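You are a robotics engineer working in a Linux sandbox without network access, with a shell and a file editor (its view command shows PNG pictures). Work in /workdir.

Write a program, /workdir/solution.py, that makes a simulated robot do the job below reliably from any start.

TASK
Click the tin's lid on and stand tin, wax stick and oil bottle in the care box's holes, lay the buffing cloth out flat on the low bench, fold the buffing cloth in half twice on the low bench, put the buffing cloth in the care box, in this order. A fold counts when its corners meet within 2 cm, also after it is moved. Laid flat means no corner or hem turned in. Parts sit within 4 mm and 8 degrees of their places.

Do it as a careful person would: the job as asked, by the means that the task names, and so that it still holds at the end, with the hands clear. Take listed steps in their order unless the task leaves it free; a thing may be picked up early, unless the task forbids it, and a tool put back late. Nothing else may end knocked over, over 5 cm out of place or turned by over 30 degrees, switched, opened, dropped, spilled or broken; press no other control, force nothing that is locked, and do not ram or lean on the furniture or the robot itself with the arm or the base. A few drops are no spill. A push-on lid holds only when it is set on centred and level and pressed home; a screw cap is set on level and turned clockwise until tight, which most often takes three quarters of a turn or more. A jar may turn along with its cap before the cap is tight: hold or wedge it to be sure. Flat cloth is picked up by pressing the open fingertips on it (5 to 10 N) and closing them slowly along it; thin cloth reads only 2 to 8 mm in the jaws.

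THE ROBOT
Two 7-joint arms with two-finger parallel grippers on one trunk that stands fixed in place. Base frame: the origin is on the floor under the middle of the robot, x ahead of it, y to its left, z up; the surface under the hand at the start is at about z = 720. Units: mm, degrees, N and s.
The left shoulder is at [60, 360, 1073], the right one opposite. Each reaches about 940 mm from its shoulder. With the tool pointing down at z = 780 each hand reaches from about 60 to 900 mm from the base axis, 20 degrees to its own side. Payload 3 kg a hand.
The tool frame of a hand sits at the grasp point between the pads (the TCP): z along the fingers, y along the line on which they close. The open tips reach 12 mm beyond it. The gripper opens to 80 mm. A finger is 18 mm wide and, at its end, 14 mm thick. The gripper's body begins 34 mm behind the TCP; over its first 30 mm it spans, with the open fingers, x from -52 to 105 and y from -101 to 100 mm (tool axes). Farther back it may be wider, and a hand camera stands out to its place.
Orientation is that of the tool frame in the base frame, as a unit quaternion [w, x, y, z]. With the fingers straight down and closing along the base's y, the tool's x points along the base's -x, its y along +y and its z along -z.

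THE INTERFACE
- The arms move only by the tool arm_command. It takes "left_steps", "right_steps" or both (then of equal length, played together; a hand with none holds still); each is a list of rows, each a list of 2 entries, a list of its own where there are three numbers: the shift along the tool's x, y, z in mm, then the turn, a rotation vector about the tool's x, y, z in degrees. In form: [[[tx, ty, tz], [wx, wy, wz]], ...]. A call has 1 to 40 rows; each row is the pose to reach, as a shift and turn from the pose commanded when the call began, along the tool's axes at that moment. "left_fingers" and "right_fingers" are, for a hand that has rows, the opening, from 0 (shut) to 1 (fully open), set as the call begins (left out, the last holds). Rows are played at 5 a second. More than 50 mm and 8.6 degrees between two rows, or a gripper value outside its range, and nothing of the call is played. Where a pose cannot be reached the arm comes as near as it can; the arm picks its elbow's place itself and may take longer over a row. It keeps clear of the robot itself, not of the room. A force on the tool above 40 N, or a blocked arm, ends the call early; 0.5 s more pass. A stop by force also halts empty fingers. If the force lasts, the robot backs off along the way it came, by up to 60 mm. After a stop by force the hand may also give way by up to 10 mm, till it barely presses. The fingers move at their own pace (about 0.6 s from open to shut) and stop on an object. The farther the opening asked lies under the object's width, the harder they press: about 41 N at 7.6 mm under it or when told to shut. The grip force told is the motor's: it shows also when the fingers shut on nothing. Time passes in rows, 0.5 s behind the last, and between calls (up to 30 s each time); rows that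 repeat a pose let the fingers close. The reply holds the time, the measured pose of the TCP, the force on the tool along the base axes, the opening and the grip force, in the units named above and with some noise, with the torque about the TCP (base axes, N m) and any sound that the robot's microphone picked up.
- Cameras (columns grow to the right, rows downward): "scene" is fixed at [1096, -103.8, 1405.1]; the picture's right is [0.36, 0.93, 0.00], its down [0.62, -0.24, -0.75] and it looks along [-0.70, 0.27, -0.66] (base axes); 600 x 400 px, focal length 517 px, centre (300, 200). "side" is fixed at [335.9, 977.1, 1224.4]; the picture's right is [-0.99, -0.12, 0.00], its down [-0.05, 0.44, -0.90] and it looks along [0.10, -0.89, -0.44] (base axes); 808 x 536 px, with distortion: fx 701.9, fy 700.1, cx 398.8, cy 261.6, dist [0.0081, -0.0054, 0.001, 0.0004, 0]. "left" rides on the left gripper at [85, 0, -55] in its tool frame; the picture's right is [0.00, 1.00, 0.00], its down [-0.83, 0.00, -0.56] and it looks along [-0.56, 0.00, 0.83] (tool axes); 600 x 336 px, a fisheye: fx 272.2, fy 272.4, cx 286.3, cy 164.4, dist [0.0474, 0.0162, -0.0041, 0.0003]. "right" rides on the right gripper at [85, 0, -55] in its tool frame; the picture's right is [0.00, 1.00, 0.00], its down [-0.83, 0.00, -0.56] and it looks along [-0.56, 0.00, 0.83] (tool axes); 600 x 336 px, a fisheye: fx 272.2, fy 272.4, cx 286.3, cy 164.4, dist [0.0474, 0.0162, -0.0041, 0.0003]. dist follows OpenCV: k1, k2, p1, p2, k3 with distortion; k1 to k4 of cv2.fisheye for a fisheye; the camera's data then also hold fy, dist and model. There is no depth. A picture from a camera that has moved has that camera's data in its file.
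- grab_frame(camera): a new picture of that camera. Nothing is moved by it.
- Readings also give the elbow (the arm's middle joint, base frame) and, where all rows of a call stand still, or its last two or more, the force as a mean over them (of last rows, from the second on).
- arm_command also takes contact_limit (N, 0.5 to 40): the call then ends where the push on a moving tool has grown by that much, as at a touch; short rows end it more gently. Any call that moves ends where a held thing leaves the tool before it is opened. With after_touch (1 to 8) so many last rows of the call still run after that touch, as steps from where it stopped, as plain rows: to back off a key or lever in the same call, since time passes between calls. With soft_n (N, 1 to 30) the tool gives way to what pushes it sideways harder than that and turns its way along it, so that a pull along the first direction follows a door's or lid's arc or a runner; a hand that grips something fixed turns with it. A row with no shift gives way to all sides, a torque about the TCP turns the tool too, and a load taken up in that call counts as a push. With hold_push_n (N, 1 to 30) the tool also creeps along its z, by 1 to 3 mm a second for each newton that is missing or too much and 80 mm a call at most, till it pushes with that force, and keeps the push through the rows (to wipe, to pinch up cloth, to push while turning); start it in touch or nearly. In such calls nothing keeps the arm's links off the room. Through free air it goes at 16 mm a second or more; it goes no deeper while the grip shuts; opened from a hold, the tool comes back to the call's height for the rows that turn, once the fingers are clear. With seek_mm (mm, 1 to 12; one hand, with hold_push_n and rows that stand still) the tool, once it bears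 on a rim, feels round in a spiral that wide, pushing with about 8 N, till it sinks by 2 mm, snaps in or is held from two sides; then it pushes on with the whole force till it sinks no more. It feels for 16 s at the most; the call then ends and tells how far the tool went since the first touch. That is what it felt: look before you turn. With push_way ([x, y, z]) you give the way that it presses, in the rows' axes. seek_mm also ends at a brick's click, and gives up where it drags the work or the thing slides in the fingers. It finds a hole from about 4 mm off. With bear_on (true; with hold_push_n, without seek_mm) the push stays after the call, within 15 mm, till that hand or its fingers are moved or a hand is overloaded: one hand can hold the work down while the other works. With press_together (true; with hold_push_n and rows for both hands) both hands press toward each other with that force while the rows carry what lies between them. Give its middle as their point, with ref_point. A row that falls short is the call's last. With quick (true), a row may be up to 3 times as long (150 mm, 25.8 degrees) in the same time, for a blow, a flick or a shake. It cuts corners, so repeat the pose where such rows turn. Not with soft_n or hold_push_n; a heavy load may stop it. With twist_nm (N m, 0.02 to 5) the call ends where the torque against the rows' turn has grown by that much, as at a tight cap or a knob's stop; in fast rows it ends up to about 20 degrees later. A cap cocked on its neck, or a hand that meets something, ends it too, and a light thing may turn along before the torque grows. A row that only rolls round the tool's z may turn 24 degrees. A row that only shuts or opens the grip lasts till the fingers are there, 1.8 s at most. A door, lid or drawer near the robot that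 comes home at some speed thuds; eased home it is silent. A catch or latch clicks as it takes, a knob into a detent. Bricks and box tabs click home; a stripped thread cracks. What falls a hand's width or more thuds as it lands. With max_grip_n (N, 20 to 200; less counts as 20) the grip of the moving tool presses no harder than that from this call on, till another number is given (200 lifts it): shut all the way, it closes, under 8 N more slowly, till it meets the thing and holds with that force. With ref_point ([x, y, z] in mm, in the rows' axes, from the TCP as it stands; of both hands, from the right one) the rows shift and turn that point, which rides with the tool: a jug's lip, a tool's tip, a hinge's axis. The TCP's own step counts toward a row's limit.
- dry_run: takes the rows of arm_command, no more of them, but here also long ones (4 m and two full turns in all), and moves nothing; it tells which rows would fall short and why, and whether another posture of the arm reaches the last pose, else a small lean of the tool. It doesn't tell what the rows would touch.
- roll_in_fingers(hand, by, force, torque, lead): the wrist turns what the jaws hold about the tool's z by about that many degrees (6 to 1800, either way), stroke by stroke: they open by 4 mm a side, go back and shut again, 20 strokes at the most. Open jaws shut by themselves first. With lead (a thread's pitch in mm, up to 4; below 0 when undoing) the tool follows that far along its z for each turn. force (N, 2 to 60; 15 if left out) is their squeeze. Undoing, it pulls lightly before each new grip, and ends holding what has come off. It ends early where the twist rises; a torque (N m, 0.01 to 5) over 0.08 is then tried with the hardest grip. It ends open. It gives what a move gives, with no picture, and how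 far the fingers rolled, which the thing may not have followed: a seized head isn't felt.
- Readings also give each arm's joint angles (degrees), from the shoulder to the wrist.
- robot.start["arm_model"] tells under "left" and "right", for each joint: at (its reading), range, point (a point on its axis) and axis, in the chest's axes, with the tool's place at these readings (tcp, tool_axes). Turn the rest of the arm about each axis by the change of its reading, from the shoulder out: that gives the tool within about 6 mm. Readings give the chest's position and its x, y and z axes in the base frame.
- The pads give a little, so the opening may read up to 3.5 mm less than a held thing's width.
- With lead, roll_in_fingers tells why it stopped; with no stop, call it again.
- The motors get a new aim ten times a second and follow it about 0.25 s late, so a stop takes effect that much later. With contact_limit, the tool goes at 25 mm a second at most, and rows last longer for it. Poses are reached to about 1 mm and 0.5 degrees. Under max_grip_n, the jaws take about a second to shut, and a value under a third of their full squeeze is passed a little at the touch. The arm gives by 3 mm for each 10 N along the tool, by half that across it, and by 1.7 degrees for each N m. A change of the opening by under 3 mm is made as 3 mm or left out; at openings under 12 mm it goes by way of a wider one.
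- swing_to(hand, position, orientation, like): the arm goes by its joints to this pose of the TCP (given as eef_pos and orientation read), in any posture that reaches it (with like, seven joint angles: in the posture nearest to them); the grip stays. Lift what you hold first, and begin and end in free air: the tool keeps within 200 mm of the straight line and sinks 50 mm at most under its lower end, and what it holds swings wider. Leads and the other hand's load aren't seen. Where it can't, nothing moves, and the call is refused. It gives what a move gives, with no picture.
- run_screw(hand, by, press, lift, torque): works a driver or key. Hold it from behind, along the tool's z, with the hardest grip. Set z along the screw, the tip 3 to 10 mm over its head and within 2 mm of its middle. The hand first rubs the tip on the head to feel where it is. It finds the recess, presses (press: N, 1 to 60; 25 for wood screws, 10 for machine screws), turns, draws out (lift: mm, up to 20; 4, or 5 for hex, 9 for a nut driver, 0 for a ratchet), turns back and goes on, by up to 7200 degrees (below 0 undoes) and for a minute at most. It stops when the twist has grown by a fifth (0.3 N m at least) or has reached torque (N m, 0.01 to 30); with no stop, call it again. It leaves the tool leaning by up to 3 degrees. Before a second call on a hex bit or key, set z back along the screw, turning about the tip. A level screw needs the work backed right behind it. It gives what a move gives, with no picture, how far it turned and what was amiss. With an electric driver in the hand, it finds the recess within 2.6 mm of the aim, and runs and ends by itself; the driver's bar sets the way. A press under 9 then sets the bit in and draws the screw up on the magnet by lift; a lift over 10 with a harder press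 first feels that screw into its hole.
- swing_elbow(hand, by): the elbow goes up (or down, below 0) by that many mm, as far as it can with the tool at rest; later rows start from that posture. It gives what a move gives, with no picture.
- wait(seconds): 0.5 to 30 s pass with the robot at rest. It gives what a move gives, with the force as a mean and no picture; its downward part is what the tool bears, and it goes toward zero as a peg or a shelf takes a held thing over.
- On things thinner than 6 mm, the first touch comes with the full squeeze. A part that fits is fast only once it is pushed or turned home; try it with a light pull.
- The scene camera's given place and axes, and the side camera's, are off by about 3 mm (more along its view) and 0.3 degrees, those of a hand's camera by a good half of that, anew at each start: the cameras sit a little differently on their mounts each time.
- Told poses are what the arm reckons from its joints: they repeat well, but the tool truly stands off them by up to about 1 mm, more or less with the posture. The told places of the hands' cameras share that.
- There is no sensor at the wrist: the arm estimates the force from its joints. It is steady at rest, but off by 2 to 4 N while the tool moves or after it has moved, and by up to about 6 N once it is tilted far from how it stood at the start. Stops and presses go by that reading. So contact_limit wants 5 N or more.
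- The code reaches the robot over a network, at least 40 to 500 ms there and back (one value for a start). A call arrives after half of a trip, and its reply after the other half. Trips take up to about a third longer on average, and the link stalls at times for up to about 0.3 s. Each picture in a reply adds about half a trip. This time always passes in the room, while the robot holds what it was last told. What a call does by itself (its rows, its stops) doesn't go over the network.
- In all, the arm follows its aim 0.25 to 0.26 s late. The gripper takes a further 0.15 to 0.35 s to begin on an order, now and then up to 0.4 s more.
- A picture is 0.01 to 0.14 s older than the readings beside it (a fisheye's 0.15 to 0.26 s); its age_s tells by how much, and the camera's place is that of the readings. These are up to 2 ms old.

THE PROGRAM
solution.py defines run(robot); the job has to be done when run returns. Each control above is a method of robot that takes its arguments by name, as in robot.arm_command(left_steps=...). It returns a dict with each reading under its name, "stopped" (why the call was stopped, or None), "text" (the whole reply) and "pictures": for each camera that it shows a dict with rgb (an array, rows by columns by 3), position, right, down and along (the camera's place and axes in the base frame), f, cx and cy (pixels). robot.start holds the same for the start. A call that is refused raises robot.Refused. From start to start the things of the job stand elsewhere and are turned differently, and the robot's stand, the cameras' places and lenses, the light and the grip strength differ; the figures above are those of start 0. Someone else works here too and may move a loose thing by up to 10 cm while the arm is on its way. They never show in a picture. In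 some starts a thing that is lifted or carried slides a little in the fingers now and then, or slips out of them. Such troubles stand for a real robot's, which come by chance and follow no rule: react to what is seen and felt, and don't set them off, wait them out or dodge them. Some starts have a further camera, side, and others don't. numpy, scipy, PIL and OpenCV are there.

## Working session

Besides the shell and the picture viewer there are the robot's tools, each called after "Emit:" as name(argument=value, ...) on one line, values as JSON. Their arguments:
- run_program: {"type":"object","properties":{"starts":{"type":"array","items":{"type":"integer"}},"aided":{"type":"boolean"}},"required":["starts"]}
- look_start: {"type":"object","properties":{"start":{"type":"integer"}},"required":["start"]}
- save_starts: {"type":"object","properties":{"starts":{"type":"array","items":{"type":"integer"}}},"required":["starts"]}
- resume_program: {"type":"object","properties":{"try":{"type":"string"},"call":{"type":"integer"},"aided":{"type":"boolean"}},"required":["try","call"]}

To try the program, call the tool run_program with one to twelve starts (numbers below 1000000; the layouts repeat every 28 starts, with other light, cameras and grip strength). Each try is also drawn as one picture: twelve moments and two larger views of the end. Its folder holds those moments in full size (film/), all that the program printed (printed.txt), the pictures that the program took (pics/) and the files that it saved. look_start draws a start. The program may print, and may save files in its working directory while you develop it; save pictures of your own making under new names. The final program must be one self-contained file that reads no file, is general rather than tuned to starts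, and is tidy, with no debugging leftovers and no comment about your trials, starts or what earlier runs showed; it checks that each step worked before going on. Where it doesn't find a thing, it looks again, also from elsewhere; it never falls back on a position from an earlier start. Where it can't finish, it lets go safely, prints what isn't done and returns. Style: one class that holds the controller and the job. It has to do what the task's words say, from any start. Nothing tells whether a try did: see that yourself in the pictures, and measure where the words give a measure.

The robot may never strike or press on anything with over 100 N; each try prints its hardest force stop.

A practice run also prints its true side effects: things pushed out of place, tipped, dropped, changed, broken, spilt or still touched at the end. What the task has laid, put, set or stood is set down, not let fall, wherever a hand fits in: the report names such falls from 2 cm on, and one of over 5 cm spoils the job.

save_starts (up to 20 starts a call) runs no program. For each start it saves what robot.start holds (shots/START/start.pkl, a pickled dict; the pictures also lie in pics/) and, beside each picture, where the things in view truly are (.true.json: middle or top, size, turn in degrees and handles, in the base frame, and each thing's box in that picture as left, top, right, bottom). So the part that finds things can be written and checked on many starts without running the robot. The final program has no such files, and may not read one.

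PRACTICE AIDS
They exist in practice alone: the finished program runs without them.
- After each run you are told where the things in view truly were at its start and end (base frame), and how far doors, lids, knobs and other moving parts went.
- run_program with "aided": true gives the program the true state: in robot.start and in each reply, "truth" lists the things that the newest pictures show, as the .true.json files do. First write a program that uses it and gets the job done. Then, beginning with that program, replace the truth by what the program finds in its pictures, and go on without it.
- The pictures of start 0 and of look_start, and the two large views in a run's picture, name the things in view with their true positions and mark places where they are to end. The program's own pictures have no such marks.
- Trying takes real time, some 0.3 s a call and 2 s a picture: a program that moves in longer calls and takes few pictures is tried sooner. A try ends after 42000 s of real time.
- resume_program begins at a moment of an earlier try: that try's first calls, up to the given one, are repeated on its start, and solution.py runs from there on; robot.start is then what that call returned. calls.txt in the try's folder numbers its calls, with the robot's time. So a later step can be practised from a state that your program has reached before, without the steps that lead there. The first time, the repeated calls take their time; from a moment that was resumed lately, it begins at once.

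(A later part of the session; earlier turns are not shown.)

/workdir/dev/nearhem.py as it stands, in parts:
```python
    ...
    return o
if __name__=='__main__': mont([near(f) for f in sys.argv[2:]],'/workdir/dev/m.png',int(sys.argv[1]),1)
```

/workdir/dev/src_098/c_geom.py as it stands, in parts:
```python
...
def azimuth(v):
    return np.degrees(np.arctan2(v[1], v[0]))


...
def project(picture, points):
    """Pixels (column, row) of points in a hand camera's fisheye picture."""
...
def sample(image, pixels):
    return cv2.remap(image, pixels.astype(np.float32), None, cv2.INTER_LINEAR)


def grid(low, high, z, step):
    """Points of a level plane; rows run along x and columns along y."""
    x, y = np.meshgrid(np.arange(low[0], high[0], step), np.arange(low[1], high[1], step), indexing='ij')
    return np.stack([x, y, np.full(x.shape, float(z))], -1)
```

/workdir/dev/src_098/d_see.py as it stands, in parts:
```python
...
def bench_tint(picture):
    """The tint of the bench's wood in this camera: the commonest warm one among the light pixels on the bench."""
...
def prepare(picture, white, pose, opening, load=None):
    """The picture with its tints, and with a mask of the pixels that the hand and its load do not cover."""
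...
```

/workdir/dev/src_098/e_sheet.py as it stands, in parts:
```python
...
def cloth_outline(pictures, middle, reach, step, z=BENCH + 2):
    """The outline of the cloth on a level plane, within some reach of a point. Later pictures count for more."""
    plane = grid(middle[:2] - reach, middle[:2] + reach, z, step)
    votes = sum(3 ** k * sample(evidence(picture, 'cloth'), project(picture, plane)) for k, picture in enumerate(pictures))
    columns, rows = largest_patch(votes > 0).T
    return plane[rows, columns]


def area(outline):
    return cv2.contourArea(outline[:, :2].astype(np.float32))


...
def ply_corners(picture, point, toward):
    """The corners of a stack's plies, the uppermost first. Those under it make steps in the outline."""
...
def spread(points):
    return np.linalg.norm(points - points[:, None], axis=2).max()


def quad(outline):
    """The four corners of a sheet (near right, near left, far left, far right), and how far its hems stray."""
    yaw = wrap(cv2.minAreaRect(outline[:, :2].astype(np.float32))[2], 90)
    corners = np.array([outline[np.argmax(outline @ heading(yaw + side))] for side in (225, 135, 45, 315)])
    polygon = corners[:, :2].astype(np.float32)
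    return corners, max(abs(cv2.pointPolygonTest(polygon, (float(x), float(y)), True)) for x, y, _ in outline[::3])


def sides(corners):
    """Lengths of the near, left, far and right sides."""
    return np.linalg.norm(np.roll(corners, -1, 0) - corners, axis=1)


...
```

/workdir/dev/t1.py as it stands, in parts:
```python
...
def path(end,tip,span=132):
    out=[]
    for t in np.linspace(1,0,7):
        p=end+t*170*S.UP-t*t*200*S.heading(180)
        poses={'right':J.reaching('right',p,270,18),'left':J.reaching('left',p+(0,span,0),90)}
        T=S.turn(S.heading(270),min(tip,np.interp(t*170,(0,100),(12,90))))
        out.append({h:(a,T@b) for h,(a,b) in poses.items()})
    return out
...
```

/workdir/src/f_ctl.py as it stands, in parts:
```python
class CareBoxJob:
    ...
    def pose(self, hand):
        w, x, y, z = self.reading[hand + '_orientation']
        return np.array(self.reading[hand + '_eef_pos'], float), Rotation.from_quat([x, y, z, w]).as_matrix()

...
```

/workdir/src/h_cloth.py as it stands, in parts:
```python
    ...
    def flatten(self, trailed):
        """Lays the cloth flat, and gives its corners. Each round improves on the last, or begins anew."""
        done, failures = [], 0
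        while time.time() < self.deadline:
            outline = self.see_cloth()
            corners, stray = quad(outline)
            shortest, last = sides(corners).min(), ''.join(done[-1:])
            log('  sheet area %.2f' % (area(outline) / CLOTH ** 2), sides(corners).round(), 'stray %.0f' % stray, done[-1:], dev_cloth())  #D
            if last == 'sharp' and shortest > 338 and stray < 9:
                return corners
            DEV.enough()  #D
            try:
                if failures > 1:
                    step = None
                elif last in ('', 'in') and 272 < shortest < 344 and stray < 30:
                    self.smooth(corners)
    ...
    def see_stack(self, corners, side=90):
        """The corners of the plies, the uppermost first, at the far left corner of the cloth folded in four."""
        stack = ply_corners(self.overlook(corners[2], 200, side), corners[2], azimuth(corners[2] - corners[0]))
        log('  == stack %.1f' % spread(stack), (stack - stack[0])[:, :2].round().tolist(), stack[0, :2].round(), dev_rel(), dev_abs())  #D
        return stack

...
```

Emit:
run_program(starts=[308,309,310,311,312,313,314,315,316,317], aided=false)

```text
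start 308: the program ran to its end; ended at 1380 s after 716 calls; force stops 7, the hardest at 40 N; side effects: none; picture: runs/098_start308/film.png
truly, at the start (base frame, mm): polish tin middle [378.0, 172.0, 754.0], turned -50.0 degrees; wax stick middle [545.0, 138.0, 768.0], turned -82.0 degrees; oil bottle middle [600.0, 138.0, 783.0], turned -90.0 degrees; polish lid middle [488.0, 138.0, 743.0], turned -90.0 degrees; buffing cloth middle [473.0, 325.0, 741.0], its own corners [[433.0, 428.0, 721.0], [475.0, 312.0, 721.0], [546.0, 234.0, 721.0], [396.0, 324.0, 721.0]], 22% lying open; low bench top [633.0, 340.0, 720.0], turned -90.0 degrees; care box top [500.0, -119.0, 743.0], turned -90.0 degrees; care box middle [500.0, -80.0, 757.0], turned -90.0 degrees; care kit board middle [500.0, -30.0, 735.0], turned -90.0 degrees
truly, at the end (base frame, mm): polish tin middle [435.0, 35.0, 760.0], turned -159.0 degrees; wax stick middle [512.0, 37.0, 774.0], turned -90.0 degrees; oil bottle middle [572.0, 36.0, 789.0], turned -90.0 degrees; polish lid middle [435.0, 35.0, 775.0], turned -104.0 degrees; buffing cloth middle [497.0, 279.0, 726.0], its own corners [[581.0, 384.0, 725.0], [448.0, 178.0, 738.0], [575.0, 381.0, 722.0], [563.0, 388.0, 725.0]], 27% lying open; low bench top [633.0, 340.0, 720.0], turned -90.0 degrees; care box top [500.0, -119.0, 743.0], turned -90.0 degrees
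truly, parts that move: first castor wheel turns from 0 (shut) to 360 (open) degrees: -0 at the start, -0 to -0 on the way, -0 at the end; first castor fork turns from 0 (shut) to 360 (open) degrees: 0 at the start, 0 to 0 on the way, 0 at the end
Stopped, because the corners of the cloth do not meet. Not done: laying the cloth flat, folding it twice and putting it in the box

start 309: the program ran to its end; ended at 1551 s after 789 calls; force stops 3, the hardest at 40 N; side effects: none; picture: runs/098_start309/film.png
truly, at the start (base frame, mm): polish tin middle [389.0, 168.0, 754.0], turned 79.0 degrees; wax stick middle [545.0, 138.0, 768.0], turned -82.0 degrees; oil bottle middle [600.0, 138.0, 783.0], turned -90.0 degrees; polish lid middle [488.0, 138.0, 743.0], turned -90.0 degrees; buffing cloth middle [569.0, 329.0, 743.0], its own corners [[566.0, 457.0, 725.0], [599.0, 332.0, 721.0], [603.0, 202.0, 721.0], [469.0, 377.0, 721.0]], 22% lying open; low bench top [633.0, 340.0, 720.0], turned -90.0 degrees; care box top [500.0, -119.0, 743.0], turned -90.0 degrees; care box middle [500.0, -80.0, 757.0], turned -90.0 degrees; care kit board middle [500.0, -30.0, 735.0], turned -90.0 degrees
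truly, at the end (base frame, mm): polish tin middle [434.0, 36.0, 760.0], turned -27.0 degrees; wax stick middle [511.0, 37.0, 774.0], turned -90.0 degrees; oil bottle middle [571.0, 36.0, 789.0], turned -90.0 degrees; polish lid middle [434.0, 36.0, 775.0], turned -104.0 degrees; buffing cloth middle [550.0, 403.0, 724.0], its own corners [[390.0, 580.0, 726.0], [660.0, 566.0, 734.0], [706.0, 236.0, 721.0], [385.0, 232.0, 721.0]], 79% lying open; low bench top [633.0, 340.0, 720.0], turned -90.0 degrees; care box top [500.0, -119.0, 743.0], turned -90.0 degrees
truly, parts that move: first castor wheel turns from 0 (shut) to 360 (open) degrees: -0 at the start, -0 to -0 on the way, -0 at the end; first castor fork turns from 0 (shut) to 360 (open) degrees: 0 at the start, 0 to 0 on the way, 0 at the end
Stopped, because the cloth does not come to lie flat. Not done: laying the cloth flat, folding it twice and putting it in the box

start 310: the program ran to its end; ended at 1444 s after 734 calls; force stops 2, the hardest at 40 N; side effects: none; picture: runs/098_start310/film.png
truly, at the start (base frame, mm): polish tin middle [387.0, 305.0, 747.0], turned 119.0 degrees; wax stick middle [545.0, 238.0, 768.0], turned -82.0 degrees; oil bottle middle [600.0, 238.0, 783.0], turned -90.0 degrees; polish lid middle [488.0, 238.0, 743.0], turned -90.0 degrees; buffing cloth middle [499.0, 516.0, 742.0], its own corners [[466.0, 627.0, 721.0], [498.0, 487.0, 721.0], [589.0, 458.0, 774.0], [418.0, 545.0, 721.0]], 18% lying open; low bench top [633.0, 440.0, 720.0], turned -90.0 degrees; care box top [500.0, -19.0, 743.0], turned -90.0 degrees; care box middle [500.0, 20.0, 757.0], turned -90.0 degrees; care kit board middle [500.0, 70.0, 735.0], turned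 -90.0 degrees
truly, at the end (base frame, mm): polish tin middle [434.0, 134.0, 760.0], turned 84.0 degrees; wax stick middle [510.0, 135.0, 774.0], turned -89.0 degrees; oil bottle middle [572.0, 135.0, 789.0], turned -90.0 degrees; polish lid middle [434.0, 134.0, 775.0], turned -103.0 degrees; buffing cloth middle [489.0, 378.0, 726.0], its own corners [[569.0, 481.0, 726.0], [429.0, 296.0, 739.0], [569.0, 426.0, 721.0], [554.0, 486.0, 724.0]], 25% lying open; low bench top [633.0, 440.0, 720.0], turned -90.0 degrees; care box top [500.0, -21.0, 743.0], turned -90.0 degrees
truly, parts that move: first castor wheel turns from 0 (shut) to 360 (open) degrees: -0 at the start, -0 to -0 on the way, -0 at the end; first castor fork turns from 0 (shut) to 360 (open) degrees: 0 at the start, 0 to 0 on the way, 0 at the end
Stopped, because the cloth was not taken by all its plies. Not done: laying the cloth flat, folding it twice and putting it in the box

start 311: the program ran to its end; ended at 1464 s after 812 calls; force stops 7, the hardest at 40 N; side effects: none; picture: runs/098_start311/film.png
truly, at the start (base frame, mm): polish tin middle [410.0, 188.0, 754.0], turned -90.0 degrees; wax stick middle [322.0, 234.0, 730.0], turned 25.0 degrees; oil bottle middle [600.0, 188.0, 783.0], turned -90.0 degrees; polish lid middle [488.0, 188.0, 743.0], turned -90.0 degrees; buffing cloth middle [558.0, 426.0, 739.0], its own corners [[560.0, 554.0, 735.0], [554.0, 419.0, 721.0], [558.0, 301.0, 721.0], [495.0, 477.0, 721.0]], 27% lying open; low bench top [632.0, 390.0, 720.0], turned -90.0 degrees; care box top [500.0, -69.0, 743.0], turned -90.0 degrees; care box middle [500.0, -30.0, 757.0], turned -90.0 degrees; care kit board middle [500.0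, 20.0, 735.0], turned -90.0 degrees
truly, at the end (base frame, mm): polish tin middle [434.0, 86.0, 760.0], turned -108.0 degrees; wax stick middle [509.0, 87.0, 774.0], turned 0.0 degrees; oil bottle middle [571.0, 86.0, 789.0], turned -90.0 degrees; polish lid middle [434.0, 86.0, 775.0], turned -109.0 degrees; buffing cloth middle [526.0, -54.0, 747.0], its own corners [[611.0, 28.0, 751.0], [604.0, 38.0, 749.0], [604.0, 32.0, 744.0], [602.0, 32.0, 758.0]], 24% lying open; low bench top [632.0, 390.0, 720.0], turned -90.0 degrees; care box top [500.0, -69.0, 743.0], turned -90.0 degrees
truly, parts that move: first castor wheel turns from 0 (shut) to 360 (open) degrees: -0 at the start, -0 to -0 on the way, -0 at the end; first castor fork turns from 0 (shut) to 360 (open) degrees: 0 at the start, 0 to 0 on the way, 0 at the end

start 312: the program ran to its end; ended at 1474 s after 791 calls; force stops 6, the hardest at 40 N; side effects: none; picture: runs/098_start312/film.png
truly, at the start (base frame, mm): polish tin middle [343.0, 223.0, 746.0], turned 2.0 degrees; wax stick middle [495.0, 138.0, 768.0], turned -82.0 degrees; oil bottle middle [550.0, 138.0, 783.0], turned -90.0 degrees; polish lid middle [438.0, 138.0, 743.0], turned -90.0 degrees; buffing cloth middle [469.0, 338.0, 743.0], its own corners [[430.0, 453.0, 723.0], [473.0, 330.0, 721.0], [519.0, 229.0, 721.0], [374.0, 350.0, 722.0]], 25% lying open; low bench top [582.0, 340.0, 720.0], turned -90.0 degrees; care box top [450.0, -119.0, 743.0], turned -90.0 degrees; care box middle [450.0, -80.0, 757.0], turned -90.0 degrees; care kit board middle [450.0, -30.0, 735.0], turned -90.0 degrees; folded orange t-shirt middle [470.0, 811.0, 749.0], turned -89.0 degrees; folded orange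 t-shirt middle [476.0, 803.0, 729.0], turned -91.0 degrees
truly, at the end (base frame, mm): polish tin middle [385.0, 35.0, 760.0], turned 25.0 degrees; wax stick middle [461.0, 36.0, 774.0], turned -89.0 degrees; oil bottle middle [521.0, 35.0, 789.0], turned -90.0 degrees; polish lid middle [385.0, 35.0, 775.0], turned -107.0 degrees; buffing cloth middle [619.0, 369.0, 730.0], its own corners [[474.0, 507.0, 721.0], [638.0, 554.0, 721.0], [651.0, 241.0, 728.0], [607.0, 253.0, 721.0]], 47% lying open; low bench top [582.0, 340.0, 720.0], turned -90.0 degrees; care box top [450.0, -119.0, 743.0], turned -90.0 degrees
truly, parts that move: first castor wheel turns from 0 (shut) to 360 (open) degrees: -0 at the start, -0 to -0 on the way, -0 at the end; first castor fork turns from 0 (shut) to 360 (open) degrees: 0 at the start, 0 to 0 on the way, 0 at the end
Stopped, because the cloth does not come to lie flat. Not done: laying the cloth flat, folding it twice and putting it in the box

start 313: the program ran to its end; ended at 1525 s after 800 calls; force stops 8, the hardest at 40 N; side effects: none; picture: runs/098_start313/film.png
truly, at the start (base frame, mm): polish tin middle [360.0, 38.0, 754.0], turned -90.0 degrees; wax stick middle [495.0, 38.0, 768.0], turned -82.0 degrees; oil bottle middle [550.0, 38.0, 783.0], turned -90.0 degrees; polish lid middle [438.0, 38.0, 743.0], turned -90.0 degrees; buffing cloth middle [526.0, 285.0, 745.0], its own corners [[498.0, 404.0, 721.0], [531.0, 267.0, 721.0], [600.0, 194.0, 723.0], [431.0, 279.0, 721.0]], 19% lying open; low bench top [582.0, 240.0, 720.0], turned -90.0 degrees; care box top [450.0, -219.0, 743.0], turned -90.0 degrees; care box middle [450.0, -180.0, 757.0], turned -90.0 degrees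; care kit board middle [450.0, -130.0, 735.0], turned -90.0 degrees
truly, at the end (base frame, mm): polish tin middle [386.0, -63.0, 760.0], turned -108.0 degrees; wax stick middle [460.0, -63.0, 774.0], turned -90.0 degrees; oil bottle middle [522.0, -63.0, 789.0], turned -90.0 degrees; polish lid middle [386.0, -63.0, 775.0], turned -109.0 degrees; buffing cloth middle [555.0, 219.0, 723.0], its own corners [[719.0, 319.0, 721.0], [729.0, 302.0, 726.0], [376.0, 282.0, 723.0], [376.0, 285.0, 721.0]], 50% lying open; low bench top [582.0, 240.0, 720.0], turned -90.0 degrees; care box top [450.0, -219.0, 743.0], turned -90.0 degrees
truly, parts that move: first castor fork turns from 0 (shut) to 360 (open) degrees: 0 at the start, 0 to 0 on the way, 0 at the end; first castor wheel turns from 0 (shut) to 360 (open) degrees: -0 at the start, -0 to -0 on the way, -0 at the end
Stopped, because the cloth cannot be taken by both its plies. Not done: laying the cloth flat, folding it twice and putting it in the box

start 314: the program ran to its end; ended at 1437 s after 776 calls; force stops 2, the hardest at 40 N; side effects: none; picture: runs/098_start314/film.png
truly, at the start (base frame, mm): polish tin middle [396.0, 135.0, 754.0], turned 100.0 degrees; wax stick middle [545.0, 88.0, 768.0], turned -82.0 degrees; oil bottle middle [600.0, 88.0, 783.0], turned -90.0 degrees; polish lid middle [488.0, 88.0, 743.0], turned -90.0 degrees; buffing cloth middle [485.0, 311.0, 738.0], its own corners [[448.0, 430.0, 721.0], [479.0, 294.0, 721.0], [560.0, 192.0, 721.0], [391.0, 324.0, 721.0]], 25% lying open; low bench top [633.0, 290.0, 720.0], turned -90.0 degrees; care box top [500.0, -169.0, 743.0], turned -90.0 degrees; care box middle [500.0, -130.0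, 757.0], turned -90.0 degrees; care kit board middle [500.0, -80.0, 735.0], turned -90.0 degrees
truly, at the end (base frame, mm): polish tin middle [434.0, -15.0, 760.0], turned -29.0 degrees; wax stick middle [511.0, -13.0, 774.0], turned -90.0 degrees; oil bottle middle [571.0, -13.0, 789.0], turned -90.0 degrees; polish lid middle [434.0, -15.0, 775.0], turned -109.0 degrees; buffing cloth middle [592.0, 239.0, 736.0], its own corners [[369.0, 207.0, 731.0], [602.0, 253.0, 721.0], [747.0, 267.0, 721.0], [674.0, 154.0, 721.0]], 29% lying open; low bench top [633.0, 290.0, 720.0], turned -90.0 degrees; care box top [500.0, -169.0, 743.0], turned -90.0 degrees
truly, parts that move: first castor wheel turns from 0 (shut) to 360 (open) degrees: -0 at the start, -0 to -0 on the way, -0 at the end; first castor fork turns from 0 (shut) to 360 (open) degrees: 0 at the start, 0 to 0 on the way, 0 at the end
Stopped, because the cloth does not come to lie flat. Not done: laying the cloth flat, folding it twice and putting it in the box

start 315: the program ran to its end; ended at 1562 s after 787 calls; force stops 3, the hardest at 40 N; side effects: none; picture: runs/098_start315/film.png
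truly, at the start (base frame, mm): polish tin middle [398.0, 155.0, 747.0], turned 7.0 degrees; wax stick middle [419.0, 90.0, 768.0], turned -20.0 degrees; oil bottle middle [600.0, 88.0, 783.0], turned -90.0 degrees; polish lid middle [488.0, 88.0, 743.0], turned -90.0 degrees; buffing cloth middle [583.0, 351.0, 745.0], its own corners [[543.0, 446.0, 721.0], [597.0, 345.0, 721.0], [693.0, 234.0, 721.0], [533.0, 332.0, 735.0]], 17% lying open; low bench top [633.0, 290.0, 720.0], turned -90.0 degrees; care box top [500.0, -169.0, 743.0], turned -90.0 degrees; care box middle [500.0, -130.0, 757.0], turned -90.0 degrees; care kit board middle [500.0, -80.0, 735.0], turned -90.0 degrees
truly, at the end (base frame, mm): polish tin middle [435.0, -14.0, 760.0], turned 40.0 degrees; wax stick middle [508.0, -13.0, 774.0], turned 0.0 degrees; oil bottle middle [570.0, -14.0, 789.0], turned -90.0 degrees; polish lid middle [435.0, -14.0, 775.0], turned -109.0 degrees; buffing cloth middle [606.0, 365.0, 728.0], its own corners [[427.0, 516.0, 730.0], [557.0, 243.0, 737.0], [695.0, 189.0, 721.0], [700.0, 510.0, 724.0]], 62% lying open; low bench top [633.0, 290.0, 720.0], turned -90.0 degrees; care box top [500.0, -169.0, 743.0], turned -90.0 degrees
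truly, parts that move: first castor wheel turns from 0 (shut) to 360 (open) degrees: -0 at the start, -0 to -0 on the way, -0 at the end; first castor fork turns from 0 (shut) to 360 (open) degrees: 0 at the start, 0 to 0 on the way, 0 at the end
Stopped, because the cloth does not come to lie flat. Not done: laying the cloth flat, folding it twice and putting it in the box

start 316: the program ran to its end; ended at 1596 s after 771 calls; force stops 8, the hardest at 40 N; side effects: none; picture: runs/098_start316/film.png
truly, at the start (base frame, mm): polish tin middle [360.0, 188.0, 754.0], turned -90.0 degrees; wax stick middle [495.0, 188.0, 768.0], turned -82.0 degrees; oil bottle middle [550.0, 188.0, 783.0], turned -90.0 degrees; polish lid middle [438.0, 188.0, 743.0], turned -90.0 degrees; buffing cloth middle [530.0, 415.0, 745.0], its own corners [[518.0, 526.0, 721.0], [538.0, 404.0, 721.0], [570.0, 290.0, 722.0], [440.0, 441.0, 721.0]], 17% lying open; low bench top [583.0, 390.0, 720.0], turned -90.0 degrees; care box top [450.0, -69.0, 743.0], turned -90.0 degrees; care box middle [450.0, -30.0, 757.0], turned -90.0 degrees; care kit board middle [450.0, 20.0, 735.0], turned -90.0 degrees
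truly, at the end (base frame, mm): polish tin middle [388.0, 80.0, 760.0], turned -109.0 degrees; wax stick middle [462.0, 79.0, 774.0], turned -91.0 degrees; oil bottle middle [532.0, 57.0, 792.0], turned -140.0 degrees; polish lid middle [388.0, 80.0, 775.0], turned -109.0 degrees; buffing cloth middle [481.0, 436.0, 722.0], its own corners [[300.0, 263.0, 722.0], [309.0, 614.0, 722.0], [660.0, 609.0, 721.0], [647.0, 264.0, 721.0]], 100% lying open; low bench top [583.0, 390.0, 720.0], turned -90.0 degrees; care box top [449.0, -75.0, 743.0], turned -91.0 degrees
truly, parts that move: first castor wheel turns from 0 (shut) to 360 (open) degrees: -0 at the start, -0 to -0 on the way, -0 at the end; first castor fork turns from 0 (shut) to 360 (open) degrees: 0 at the start, 0 to 0 on the way, 0 at the end
Stopped, because the cloth does not come to lie flat. Not done: laying the cloth flat, folding it twice and putting it in the box

start 317: the program ran to its end; ended at 1428 s after 655 calls; force stops 8, the hardest at 40 N; side effects: none; picture: runs/098_start317/film.png
truly, at the start (base frame, mm): polish tin middle [341.0, 258.0, 754.0], turned -16.0 degrees; wax stick middle [495.0, 238.0, 768.0], turned -82.0 degrees; oil bottle middle [550.0, 238.0, 783.0], turned -90.0 degrees; polish lid middle [438.0, 238.0, 743.0], turned -90.0 degrees; buffing cloth middle [447.0, 421.0, 740.0], its own corners [[417.0, 558.0, 721.0], [459.0, 417.0, 721.0], [501.0, 313.0, 721.0], [376.0, 438.0, 721.0]], 26% lying open; low bench top [583.0, 440.0, 720.0], turned -90.0 degrees; care box top [450.0, -19.0, 743.0], turned -90.0 degrees; care box middle [450.0, 20.0, 757.0], turned -90.0 degrees; care kit board middle [450.0, 70.0, 735.0], turned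 -90.0 degrees
truly, at the end (base frame, mm): polish tin middle [384.0, 136.0, 760.0], turned -48.0 degrees; wax stick middle [461.0, 136.0, 774.0], turned -90.0 degrees; oil bottle middle [521.0, 135.0, 789.0], turned -90.0 degrees; polish lid middle [384.0, 136.0, 775.0], turned -103.0 degrees; buffing cloth middle [454.0, 489.0, 724.0], its own corners [[615.0, 667.0, 722.0], [337.0, 646.0, 721.0], [309.0, 311.0, 721.0], [612.0, 324.0, 729.0]], 84% lying open; low bench top [583.0, 440.0, 720.0], turned -90.0 degrees; care box top [450.0, -20.0, 743.0], turned -90.0 degrees
truly, parts that move: first castor wheel turns from 0 (shut) to 360 (open) degrees: -0 at the start, -0 to -0 on the way, -0 at the end; first castor fork turns from 0 (shut) to 360 (open) degrees: 0 at the start, 0 to 0 on the way, 0 at the end
Stopped, because the cloth does not come to lie flat. Not done: laying the cloth flat, folding it twice and putting it in the box
```

```bash
cd /workdir; for d in runs/098_*; do echo "$d $(tail -1 $d/calls.txt) | $(cat $d/printed.txt | cut -c1-200)"; done
```

```text
runs/098_start308 716 1379.7 s swing_to | Stopped, because the corners of the cloth do not meet. Not done: laying the cloth flat, folding it twice and putting it in the box
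runs/098_start309 789 1551.3 s swing_to | Stopped, because the cloth does not come to lie flat. Not done: laying the cloth flat, folding it twice and putting it in the box
runs/098_start310 734 1443.7 s swing_to | Stopped, because the cloth was not taken by all its plies. Not done: laying the cloth flat, folding it twice and putting it in the box
runs/098_start311 812 1464.0 s swing_to | 
runs/098_start312 791 1473.7 s swing_to | Stopped, because the cloth does not come to lie flat. Not done: laying the cloth flat, folding it twice and putting it in the box
runs/098_start313 800 1524.6 s swing_to | Stopped, because the cloth cannot be taken by both its plies. Not done: laying the cloth flat, folding it twice and putting it in the box
runs/098_start314 776 1437.3 s swing_to | Stopped, because the cloth does not come to lie flat. Not done: laying the cloth flat, folding it twice and putting it in the box
runs/098_start315 787 1561.9 s swing_to | Stopped, because the cloth does not come to lie flat. Not done: laying the cloth flat, folding it twice and putting it in the box
runs/098_start316 771 1595.9 s swing_to | Stopped, because the cloth does not come to lie flat. Not done: laying the cloth flat, folding it twice and putting it in the box
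runs/098_start317 655 1428.0 s swing_to | Stopped, because the cloth does not come to lie flat. Not done: laying the cloth flat, folding it twice and putting it in the box
```

```bash
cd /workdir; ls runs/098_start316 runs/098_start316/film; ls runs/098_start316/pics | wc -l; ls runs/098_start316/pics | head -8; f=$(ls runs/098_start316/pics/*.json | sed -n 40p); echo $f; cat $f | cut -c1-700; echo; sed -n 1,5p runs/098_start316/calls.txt
```

```text
runs/098_start316:
calls.txt
film
film.png
pics
printed.txt
solution.py

runs/098_start316/film:
00_0s.png
01_50s.png
02_87s.png
03_145s.png
04_241s.png
05_380s.png
06_530s.png
07_728s.png
08_897s.png
09_1115s.png
10_1308s.png
11_1596s.png
352
000_left.json
000_left.png
000_right.json
000_right.png
000_scene.json
000_scene.png
000_side.json
000_side.png
runs/098_start316/pics/180_left.json
{"position": [441.0, 105.9, 912.0], "right": [0.2606, 0.9654, 0.0032], "down": [0.795, -0.2164, 0.5667], "along": [0.5478, -0.1452, -0.8239], "f": 272.2, "cx": 286.3, "cy": 164.4, "fy": 272.4, "dist": [0.0474, 0.0162, -0.0041, 0.0003], "model": "fisheye", "age_s": 0.164}

1 2.9 s swing_to
2 6.3 s arm_command
3 6.7 s grab_frame
4 10.7 s arm_command
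5 11.0 s grab_frame
```

View /workdir/runs/098_start316/film.png

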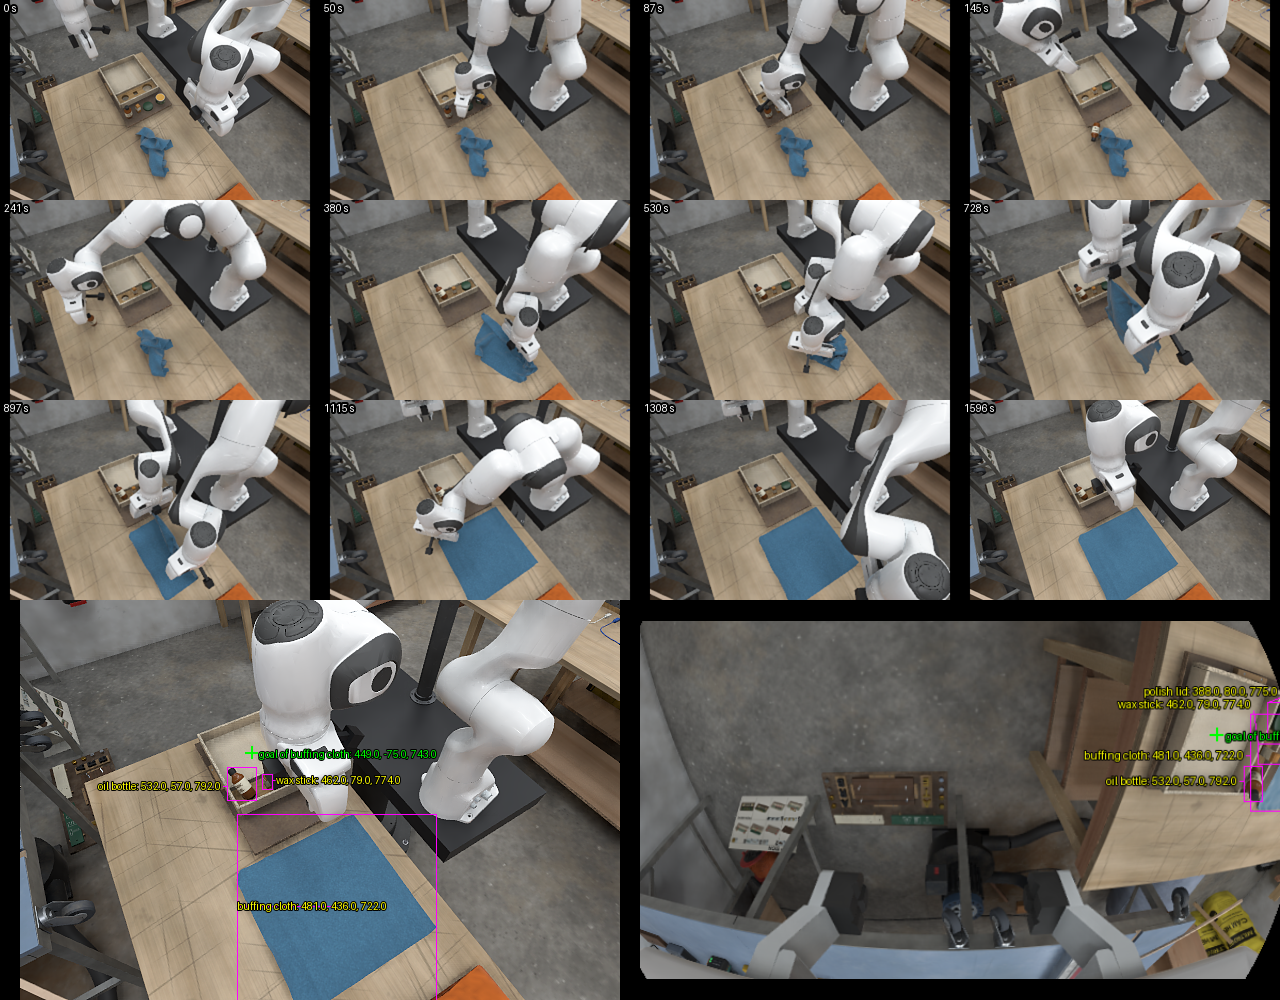

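```bash
cd /workdir; cat > dev/tl.py <<'E'
"""Timeline of an unaided try from its pictures."""
import sys,glob,json,os; sys.path.insert(0,'.')
import numpy as np, cv2, solution as S
from multiprocessing import Pool
def load(f,white=None):
    p=json.load(open(f[:-4]+'.json')); p={k:np.array(v) if isinstance(v,list) else v for k,v in p.items()}
    p['rgb']=cv2.imread(f)[...,::-1].copy()
    if white is None: return p
    y=p['right']; z=0.8275*p['along']-0.5616*p['down']; x=np.cross(y,z); A=np.column_stack([x,y,z]); pose=(p['position']-A@S.CAMERA_AT,A)
    q=S.prepare(p,white,pose,80); q['tcp']=pose[0]; q['axes']=A; return q
def whites(d): return {h:S.bench_tint(load(f'{d}/pics/000_{h}.png')) for h in ('left','right')}
def calls(d): return {int(l.split()[0]):(float(l.split()[1]),l.split()[3]) for l in open(d+'/calls.txt')}
def one(d):
    W=whites(d); C=calls(d); out=[]; grabs=[k for k in C if C[k][1]=='grab_frame']
    fs=sorted((f for f in glob.glob(d+'/pics/*.png') if not os.path.basename(f).startswith('000')),key=lambda f:int(os.path.basename(f).split('_')[0]))
    for f in fs:
        n,h=os.path.basename(f)[:-4].split('_'); p=load(f); c,a=p['position'],p['along']
        hit=c+a*(720-c[2])/a[2] if a[2]<-.2 else c
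        out.append((int(n),h[0],c,hit,np.linalg.norm(hit-c),f))
    return W,C,out
if __name__=='__main__':
    d=glob.glob('runs/098_start'+sys.argv[1])[0]; W,C,out=one(d)
    print(len(out),sum(v[1]=='grab_frame' for v in C.values()))
    for n,h,c,hit,dist,f in out:
        if int(sys.argv[2])<=n<=int(sys.argv[3]): print(n,C.get(n,('',''))[0],h,c.round().astype(int).tolist(),'->',hit[:2].round().astype(int).tolist(),round(dist))
E
python dev/tl.py 316 530 771 | head -70; sed -n '720,771p' runs/098_start316/calls.txt | awk '{printf "%s:%s:%s ", $1,$2,substr($4,1,7)}'
```

```text
172 172
543 1103.9 l [518, 381, 1191] -> [522, 377] 471
545 1107.5 l [482, 339, 1193] -> [486, 335] 473
547 1110.1 r [374, 172, 882] -> [371, 282] 196
548 1113.1 l [362, 652, 883] -> [366, 540] 198
565 1145.4 l [520, 380, 1191] -> [519, 378] 471
567 1150.2 l [515, 355, 1194] -> [515, 353] 474
569 1153.9 r [383, 197, 883] -> [386, 308] 197
570 1156.3 l [394, 672, 884] -> [392, 560] 198
583 1186.6 l [520, 379, 1192] -> [522, 377] 472
585 1190.9 l [476, 357, 1193] -> [478, 354] 473
587 1191.8 l [305, 267, 983] -> [305, 266] 263
589 1196.6 l [310, 605, 983] -> [311, 604] 263
591 1204.0 l [646, 606, 983] -> [646, 605] 263
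597 1220.9 l [638, 277, 984] -> [637, 276] 264
604 1235.2 l [636, 276, 982] -> [636, 276] 262
612 1256.2 l [636, 276, 982] -> [636, 275] 262
616 1267.0 l [519, 380, 1190] -> [521, 376] 470
618 1272.3 l [479, 353, 1192] -> [481, 350] 472
620 1276.0 r [325, 195, 883] -> [327, 306] 197
621 1279.6 l [332, 671, 882] -> [331, 561] 196
639 1311.7 l [518, 379, 1191] -> [519, 376] 471
641 1313.8 l [469, 359, 1193] -> [470, 356] 473
643 1317.4 l [344, 282, 983] -> [344, 282] 263
645 1320.7 r [359, 202, 882] -> [362, 312] 196
646 1325.7 l [366, 687, 885] -> [364, 576] 199
661 1358.3 l [519, 379, 1192] -> [520, 377] 472
663 1364.3 l [497, 364, 1194] -> [498, 362] 474
665 1366.6 r [386, 210, 882] -> [388, 320] 196
666 1366.9 l [394, 685, 884] -> [393, 573] 199
682 1400.6 l [520, 380, 1191] -> [519, 377] 471
684 1408.3 l [516, 354, 1192] -> [517, 350] 473
686 1411.3 r [387, 198, 883] -> [388, 308] 197
687 1411.6 l [395, 670, 883] -> [393, 559] 198
700 1442.5 l [519, 378, 1190] -> [519, 377] 470
702 1449.5 l [478, 355, 1191] -> [478, 353] 471
704 1455.2 l [306, 266, 983] -> [308, 265] 263
706 1458.4 l [310, 604, 984] -> [311, 603] 264
708 1460.3 l [644, 605, 983] -> [644, 605] 263
714 1475.4 l [638, 269, 983] -> [638, 268] 263
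721 1493.9 l [637, 269, 983] -> [637, 268] 263
725 1504.8 l [521, 380, 1190] -> [520, 378] 470
727 1506.8 l [481, 355, 1192] -> [480, 353] 472
729 1511.1 r [327, 192, 882] -> [328, 302] 196
730 1511.5 l [333, 675, 883] -> [332, 564] 197
747 1542.4 l [519, 381, 1191] -> [520, 379] 471
749 1545.7 l [477, 365, 1194] -> [478, 363] 474
751 1551.0 l [355, 284, 984] -> [355, 283] 264
753 1558.3 r [373, 203, 883] -> [373, 315] 198
754 1559.9 l [371, 688, 884] -> [372, 576] 198
769 1590.8 l [520, 381, 1192] -> [519, 376] 472
771 1595.9 l [498, 362, 1194] -> [498, 358] 474
720:1492.2:arm_com 721:1493.9:arm_com 722:1497.6:arm_com 723:1499.0:arm_com 724:1501.2:swing_t 725:1504.8:arm_com 726:1505.1:grab_fr 727:1506.8:arm_com 728:1507.1:grab_fr 729:1511.1:arm_com 730:1511.5:grab_fr 731:1511.9:grab_fr 732:1514.1:arm_com 733:1516.1:arm_com 734:1518.1:arm_com 735:1521.1:arm_com 736:1522.2:arm_com 737:1523.8:arm_com 738:1525.5:arm_com 739:1529.2:arm_com 740:1530.6:arm_com 741:1532.8:swing_t 742:1536.4:arm_com 743:1536.7:grab_fr 744:1538.5:arm_com 745:1538.8:grab_fr 746:1542.1:arm_com 747:1542.4:grab_fr 748:1545.4:arm_com 749:1545.7:grab_fr 750:1550.7:arm_com 751:1551.0:grab_fr 752:1556.1:arm_com 753:1558.3:arm_com 754:1559.9:arm_com 755:1561.6:arm_com 756:1566.0:arm_com 757:1566.4:grab_fr 758:1569.3:arm_com 759:1571.4:arm_com 760:1575.4:arm_com 761:1577.2:arm_com 762:1578.9:arm_com 763:1581.1:arm_com 764:1581.5:grab_fr 765:1582.8:arm_com 766:1585.1:arm_com 767:1586.7:arm_com 768:1588.5:arm_com 769:1590.8:swing_t 770:1592.2:arm_com 771:1595.9:swing_t 
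```

```bash
cd /workdir; cat > dev/tl2.py <<'E'
import sys; sys.path.insert(0,'dev')
from tl import *
def story(d):
    W,C,out=one(d); ev=[]; keep=[]; prev=None
    G=[C[k][0] for k in sorted(C) if C[k][1]=='grab_frame']
    for i,(n,h,c,hit,dist,f) in enumerate(out):
        p=load(f); t=G[i]; z=c[2]; level=p['along'][2]>-.3; r=p['right']; e=None
        if h=='r' and level: e='c'
        elif h=='l' and 462<dist<482 and hit[1]>-50 and abs(r[0])>.9:
            if prev=='S': e='s'
            else: e='S'
        elif h=='l' and 405<dist<425 and p['along'][2]<-.97 and abs(r[0])>.9: e='F1'
        elif h=='l' and 325<dist<342 and abs(r[0])>.9 and p['along'][2]<-.9: e='F2'
        elif h=='l' and 345<dist<365 and abs(r[0])>.9 and p['along'][2]<-.85 and hit[1]<30: e='BOX'
        elif h=='l' and 200<dist<240 and p['along'][2]<-.9: e='k'
        elif h=='l' and 258<dist<268 and p['along'][2]<-.95: e='t'
        elif h=='l' and 835<z<860 and abs(r[0])>.8 and prev in('h',): e='p'
        elif h=='l' and 985<z<1010 and abs(r[0])>.8 and -.9<p['along'][2]<-.7 and prev in ('p','d'): e='d'
        elif h=='r' and 870<z<895 and abs(r[0])>.8: e='h'
        if e in('F1','F2','BOX','k','p','d'): keep.append((e,f))
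        if e=='s':
            try:
                q=load(f,W['left']); o=S.cloth_outline([q],hit,330,2); e='(%d)'%round(100*S.area(o)/350**2)
            except RuntimeError: e='(?)'
            ev.append(e); prev='s'; continue
        if e and e!='S': ev.append(e if e not in('F1','F2','BOX') else ' %s@%d:%d '%(e,t,n))
        if e or h=='r': prev=e
    return d[-3:],''.join(ev),keep
if __name__=='__main__':
    import pickle
    with Pool(5) as P: R=P.map(story,sorted(glob.glob('runs/098_*')))
    for s,e,k in R: print(s,e)
    pickle.dump(R,open('dev/R098.pkl','wb'))
E
timeout 200 python dev/tl2.py
```

```text
308 (22)cccc(22)(22)cccc(29)(30)ccccccc(24)cccccccccc(40)cccc(33)cccc(71)h(71)h(71)cccc(76)h(54)h(70)tcccc(78)th(77)h(82)h(100)tttttt(100)h F1@1297:730  F2@1357:767 kk
309 (22)cccc(30)cccc(78)h(89)h(102)tttttt(102)h F1@511:313  F2@558:340 k BOX@623:373 k(28)cccc(90)th(85)h(95)tttttt(95)th(74)h(88)h(101)ttttttt(101)h(86)h(91)h(103)tttttt(102)h F1@1297:712 (51)cccccccccc(29)cccc
310 (18)cccc(28)cccc(67)h(87)h(101)tttt(101) F1@531:324  F2@569:347 kk(26)cccc(25)(24)cccc(32)cccc(28)ccccccc(51)th(62)(85)h(99)tttt(99)h(66)tth(87)h(100)ttttt(100) F1@1338:741  F2@1380:768 k
311 (28)cccc(73)h(94)h(102)tttt(102)h F1@605:417  F2@645:441 k(26)cccc(73)tth(93)h(102)ttttt(103)h(85)tth(90)h(103)ttttt(102)h(77)tth(89)h(103)tttt(103)h F1@1304:789  F2@1350:812 k BOX@1414:844 kkkk
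312 h(25)cccc(79)h(88)h(100)tttt(100)h(83)h(89)h(101)tttt(101)h F1@595:392  F2@631:416 k BOX@694:450 k(29)cccc(55)(54)cccc(77)tth(68)h(87)h(91)th(60)th(63)h(75)tth(49)cccc(43)cccc(50)cccc
313 (19)cccccccccc(25)cccc(81)h(87)h(102)ttttt(102)h(85)tth(87)h(95)th(90)h(90)h(102)ttttt(101)th(76)h(90)h(103)tttttt(102)h F1@953:561  F2@993:585 kk(26)cccc(54)(56)cccc(83)th(81)tth(90)h(101)tttt(101)h F1@1447:816 
314 (24)cccc(62)cccc(69)h(77)h(80)h(63)h(76)h(66)h(81)h(91)ttttt(92)th(70)tth(87)h(100)tttttt(98)h(76)h(85)h(95)ttttt(95)th(72)tth(86)h(100)tttt(100)h F1@1177:700  F2@1214:723 k(26)cccc(62)cccc
315 (16)ccccccc(30)cccc(81)h(88)h(101)tttt(100)h F1@505:316  F2@546:341 kk(27)cccc(75)h(75)h(75)cccc(81)h(79)th(77)h(87)h(101)ttttt(100)h(86)h(88)h(102)tttttt(100)tth(85)h(89)h(102)ttttt(102)h F1@1400:769  F2@1446:793 kk(27)cccc
316 (17)cccc(43)cccc(28)ccccccc(60)h(80)th(70)th(63)tth(62)h(85)h(96)ttttt(96)h(76)tth(80)h(87)h(102)tttttt(102)h(78)th(77)h(88)h(102)ttttt(103)h(77)th(77)h(90)h(103)ttttt
317 (26)cccc(38)cccc(24)cccc(21)cccc(24)cccc(24)cccc(72)h(84)th(59)t(85)h(98)tttttttt(98)h(77)h(87)h(100)ttttt(100)h F1@1211:620 (45)cccc(74)th(66)h
```

```bash
cd /workdir; cat > dev/tl3.py <<'E'
import sys; sys.path.insert(0,'dev')
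from tl import *
import pickle
R=pickle.load(open('dev/R098.pkl','rb')); T=[]; K=[]
for s,e,keep in R:
    W=whites('runs/098_start'+s); corners=None
    for kind,f in keep:
        n=os.path.basename(f).split('_')[0]; q=load(f,W['left']); c,a=q['position'],q['along']; z=726 if c[1]>90 or kind=='F2' else 749
        hit=c+a*(z-c[2])/a[2]
        if kind in('F2','BOX'):
            z=726 if kind=='F2' else 749; hit=c+a*(z-c[2])/a[2]
            corners,stray=S.quad(S.cloth_outline([q],hit,320,1,z)); m=corners.mean(0)
            im=S.sample(q['rgb'],S.project(q,S.grid(m-115,m+115,z,0.72)))[::-1,::-1]
            im=np.clip((im.astype(float)-20)*1.45,0,255).astype(np.uint8).copy()
            cv2.putText(im,f'{s} {kind} {n} st{stray:.0f}',(3,14),0,.5,(255,255,0),1); T.append(im[:319,:319])
            print(s,kind,n,S.sides(corners).round(),'stray %.0f'%stray,m.round())
        elif kind=='k' and corners is not None:
            st=S.ply_corners(q,corners[2],S.azimuth(corners[2]-corners[0])); print('    stack %.1f'%S.spread(st),(st-st[0])[1:,:2].round().tolist())
            im=S.sample(q['rgb'],S.project(q,S.grid(corners[2]-(75,75,0),corners[2]+(25,25,0),corners[2][2],0.4)))[::-1,::-1]
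            im=np.clip((im.astype(float)-20)*1.45,0,255).astype(np.uint8).copy()
            cv2.putText(im,f'{s} {n} sp{S.spread(st):.0f}',(3,14),0,.5,(255,255,0),1); K.append(im[:249,:249])
def mont(T,c,name):
    T=T+[0*T[0]]*(-len(T)%c); cv2.imwrite(name,np.vstack([np.hstack(T[i:i+c]) for i in range(0,len(T),c)])[...,::-1])
mont(T,5,'dev/m.png'); mont(K,7,'dev/m2.png')
E
timeout 200 python dev/tl3.py
```

```text
308 F2 767 [193. 173. 160. 172.] stray 18 [508. 286. 726.]
    stack 21.4 [[-2.0, 1.0], [-2.0, 0.0], [-21.0, 5.0]]
    stack 21.5 [[-2.0, 1.0], [-2.0, 0.0], [-21.0, 6.0]]
309 F2 340 [179. 175. 179. 175.] stray 5 [519. 324. 726.]
    stack 9.6 [[9.0, 2.0], [9.0, 2.0], [9.0, 2.0]]
309 BOX 373 [168. 173. 182. 163.] stray 7 [ 496. -120.  749.]
    stack 28.5 [[14.0, -7.0], [19.0, -21.0], [13.0, -6.0]]
310 F2 347 [175. 173. 163. 180.] stray 14 [471. 386. 726.]
    stack 18.3 [[8.0, 17.0], [8.0, 16.0], [8.0, 17.0]]
    stack 18.1 [[7.0, 17.0], [8.0, 16.0], [7.0, 17.0]]
310 F2 768 [176. 166. 169. 176.] stray 14 [453. 381. 726.]
    stack 4.5 [[-5.0, 0.0], [-3.0, -3.0], [-5.0, 0.0]]
311 F2 441 [180. 176. 173. 171.] stray 6 [474. 341. 726.]
    stack 13.9 [[9.0, 1.0], [10.0, 0.0], [-2.0, 7.0]]
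311 F2 812 [182. 185. 166. 176.] stray 9 [485. 355. 726.]
    stack 13.3 [[12.0, -4.0], [12.0, -5.0], [12.0, -4.0]]
311 BOX 844 [173. 176. 168. 174.] stray 9 [500. -56. 749.]
    stack 16.4 [[12.0, -3.0], [13.0, -4.0], [0.0, 6.0]]
    stack 17.1 [[13.0, -4.0], [14.0, -5.0], [0.0, 5.0]]
    stack 14.8 [[1.0, 5.0], [10.0, -5.0], [-0.0, 5.0]]
    stack 13.8 [[-2.0, 6.0], [7.0, -4.0], [-2.0, 6.0]]
312 F2 416 [180. 178. 169. 173.] stray 4 [536. 314. 726.]
    stack 11.2 [[11.0, -0.0], [11.0, -2.0], [8.0, 1.0]]
312 BOX 450 [181. 176. 170. 165.] stray 10 [ 441. -117.  749.]
    stack 34.1 [[19.0, -8.0], [25.0, -20.0], [-1.0, 2.0]]
313 F2 585 [183. 177. 172. 174.] stray 6 [566. 219. 726.]
    stack 20.4 [[13.0, 16.0], [14.0, 14.0], [13.0, 16.0]]
    stack 19.5 [[11.0, 16.0], [12.0, 15.0], [10.0, 16.0]]
314 F2 723 [182. 174. 169. 171.] stray 6 [557. 269. 726.]
    stack 6.2 [[3.0, 5.0], [3.0, 5.0], [2.0, 6.0]]
315 F2 341 [179. 179. 171. 185.] stray 10 [561. 268. 726.]
    stack 21.1 [[16.0, 13.0], [17.0, 12.0], [16.0, 13.0]]
    stack 21.2 [[16.0, 14.0], [17.0, 13.0], [16.0, 14.0]]
315 F2 793 [147. 199. 168. 170.] stray 19 [555. 292. 726.]
    stack 27.1 [[22.0, -6.0], [24.0, -12.0], [13.0, -1.0]]
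    stack 25.3 [[21.0, -2.0], [24.0, -8.0], [14.0, 2.0]]
```

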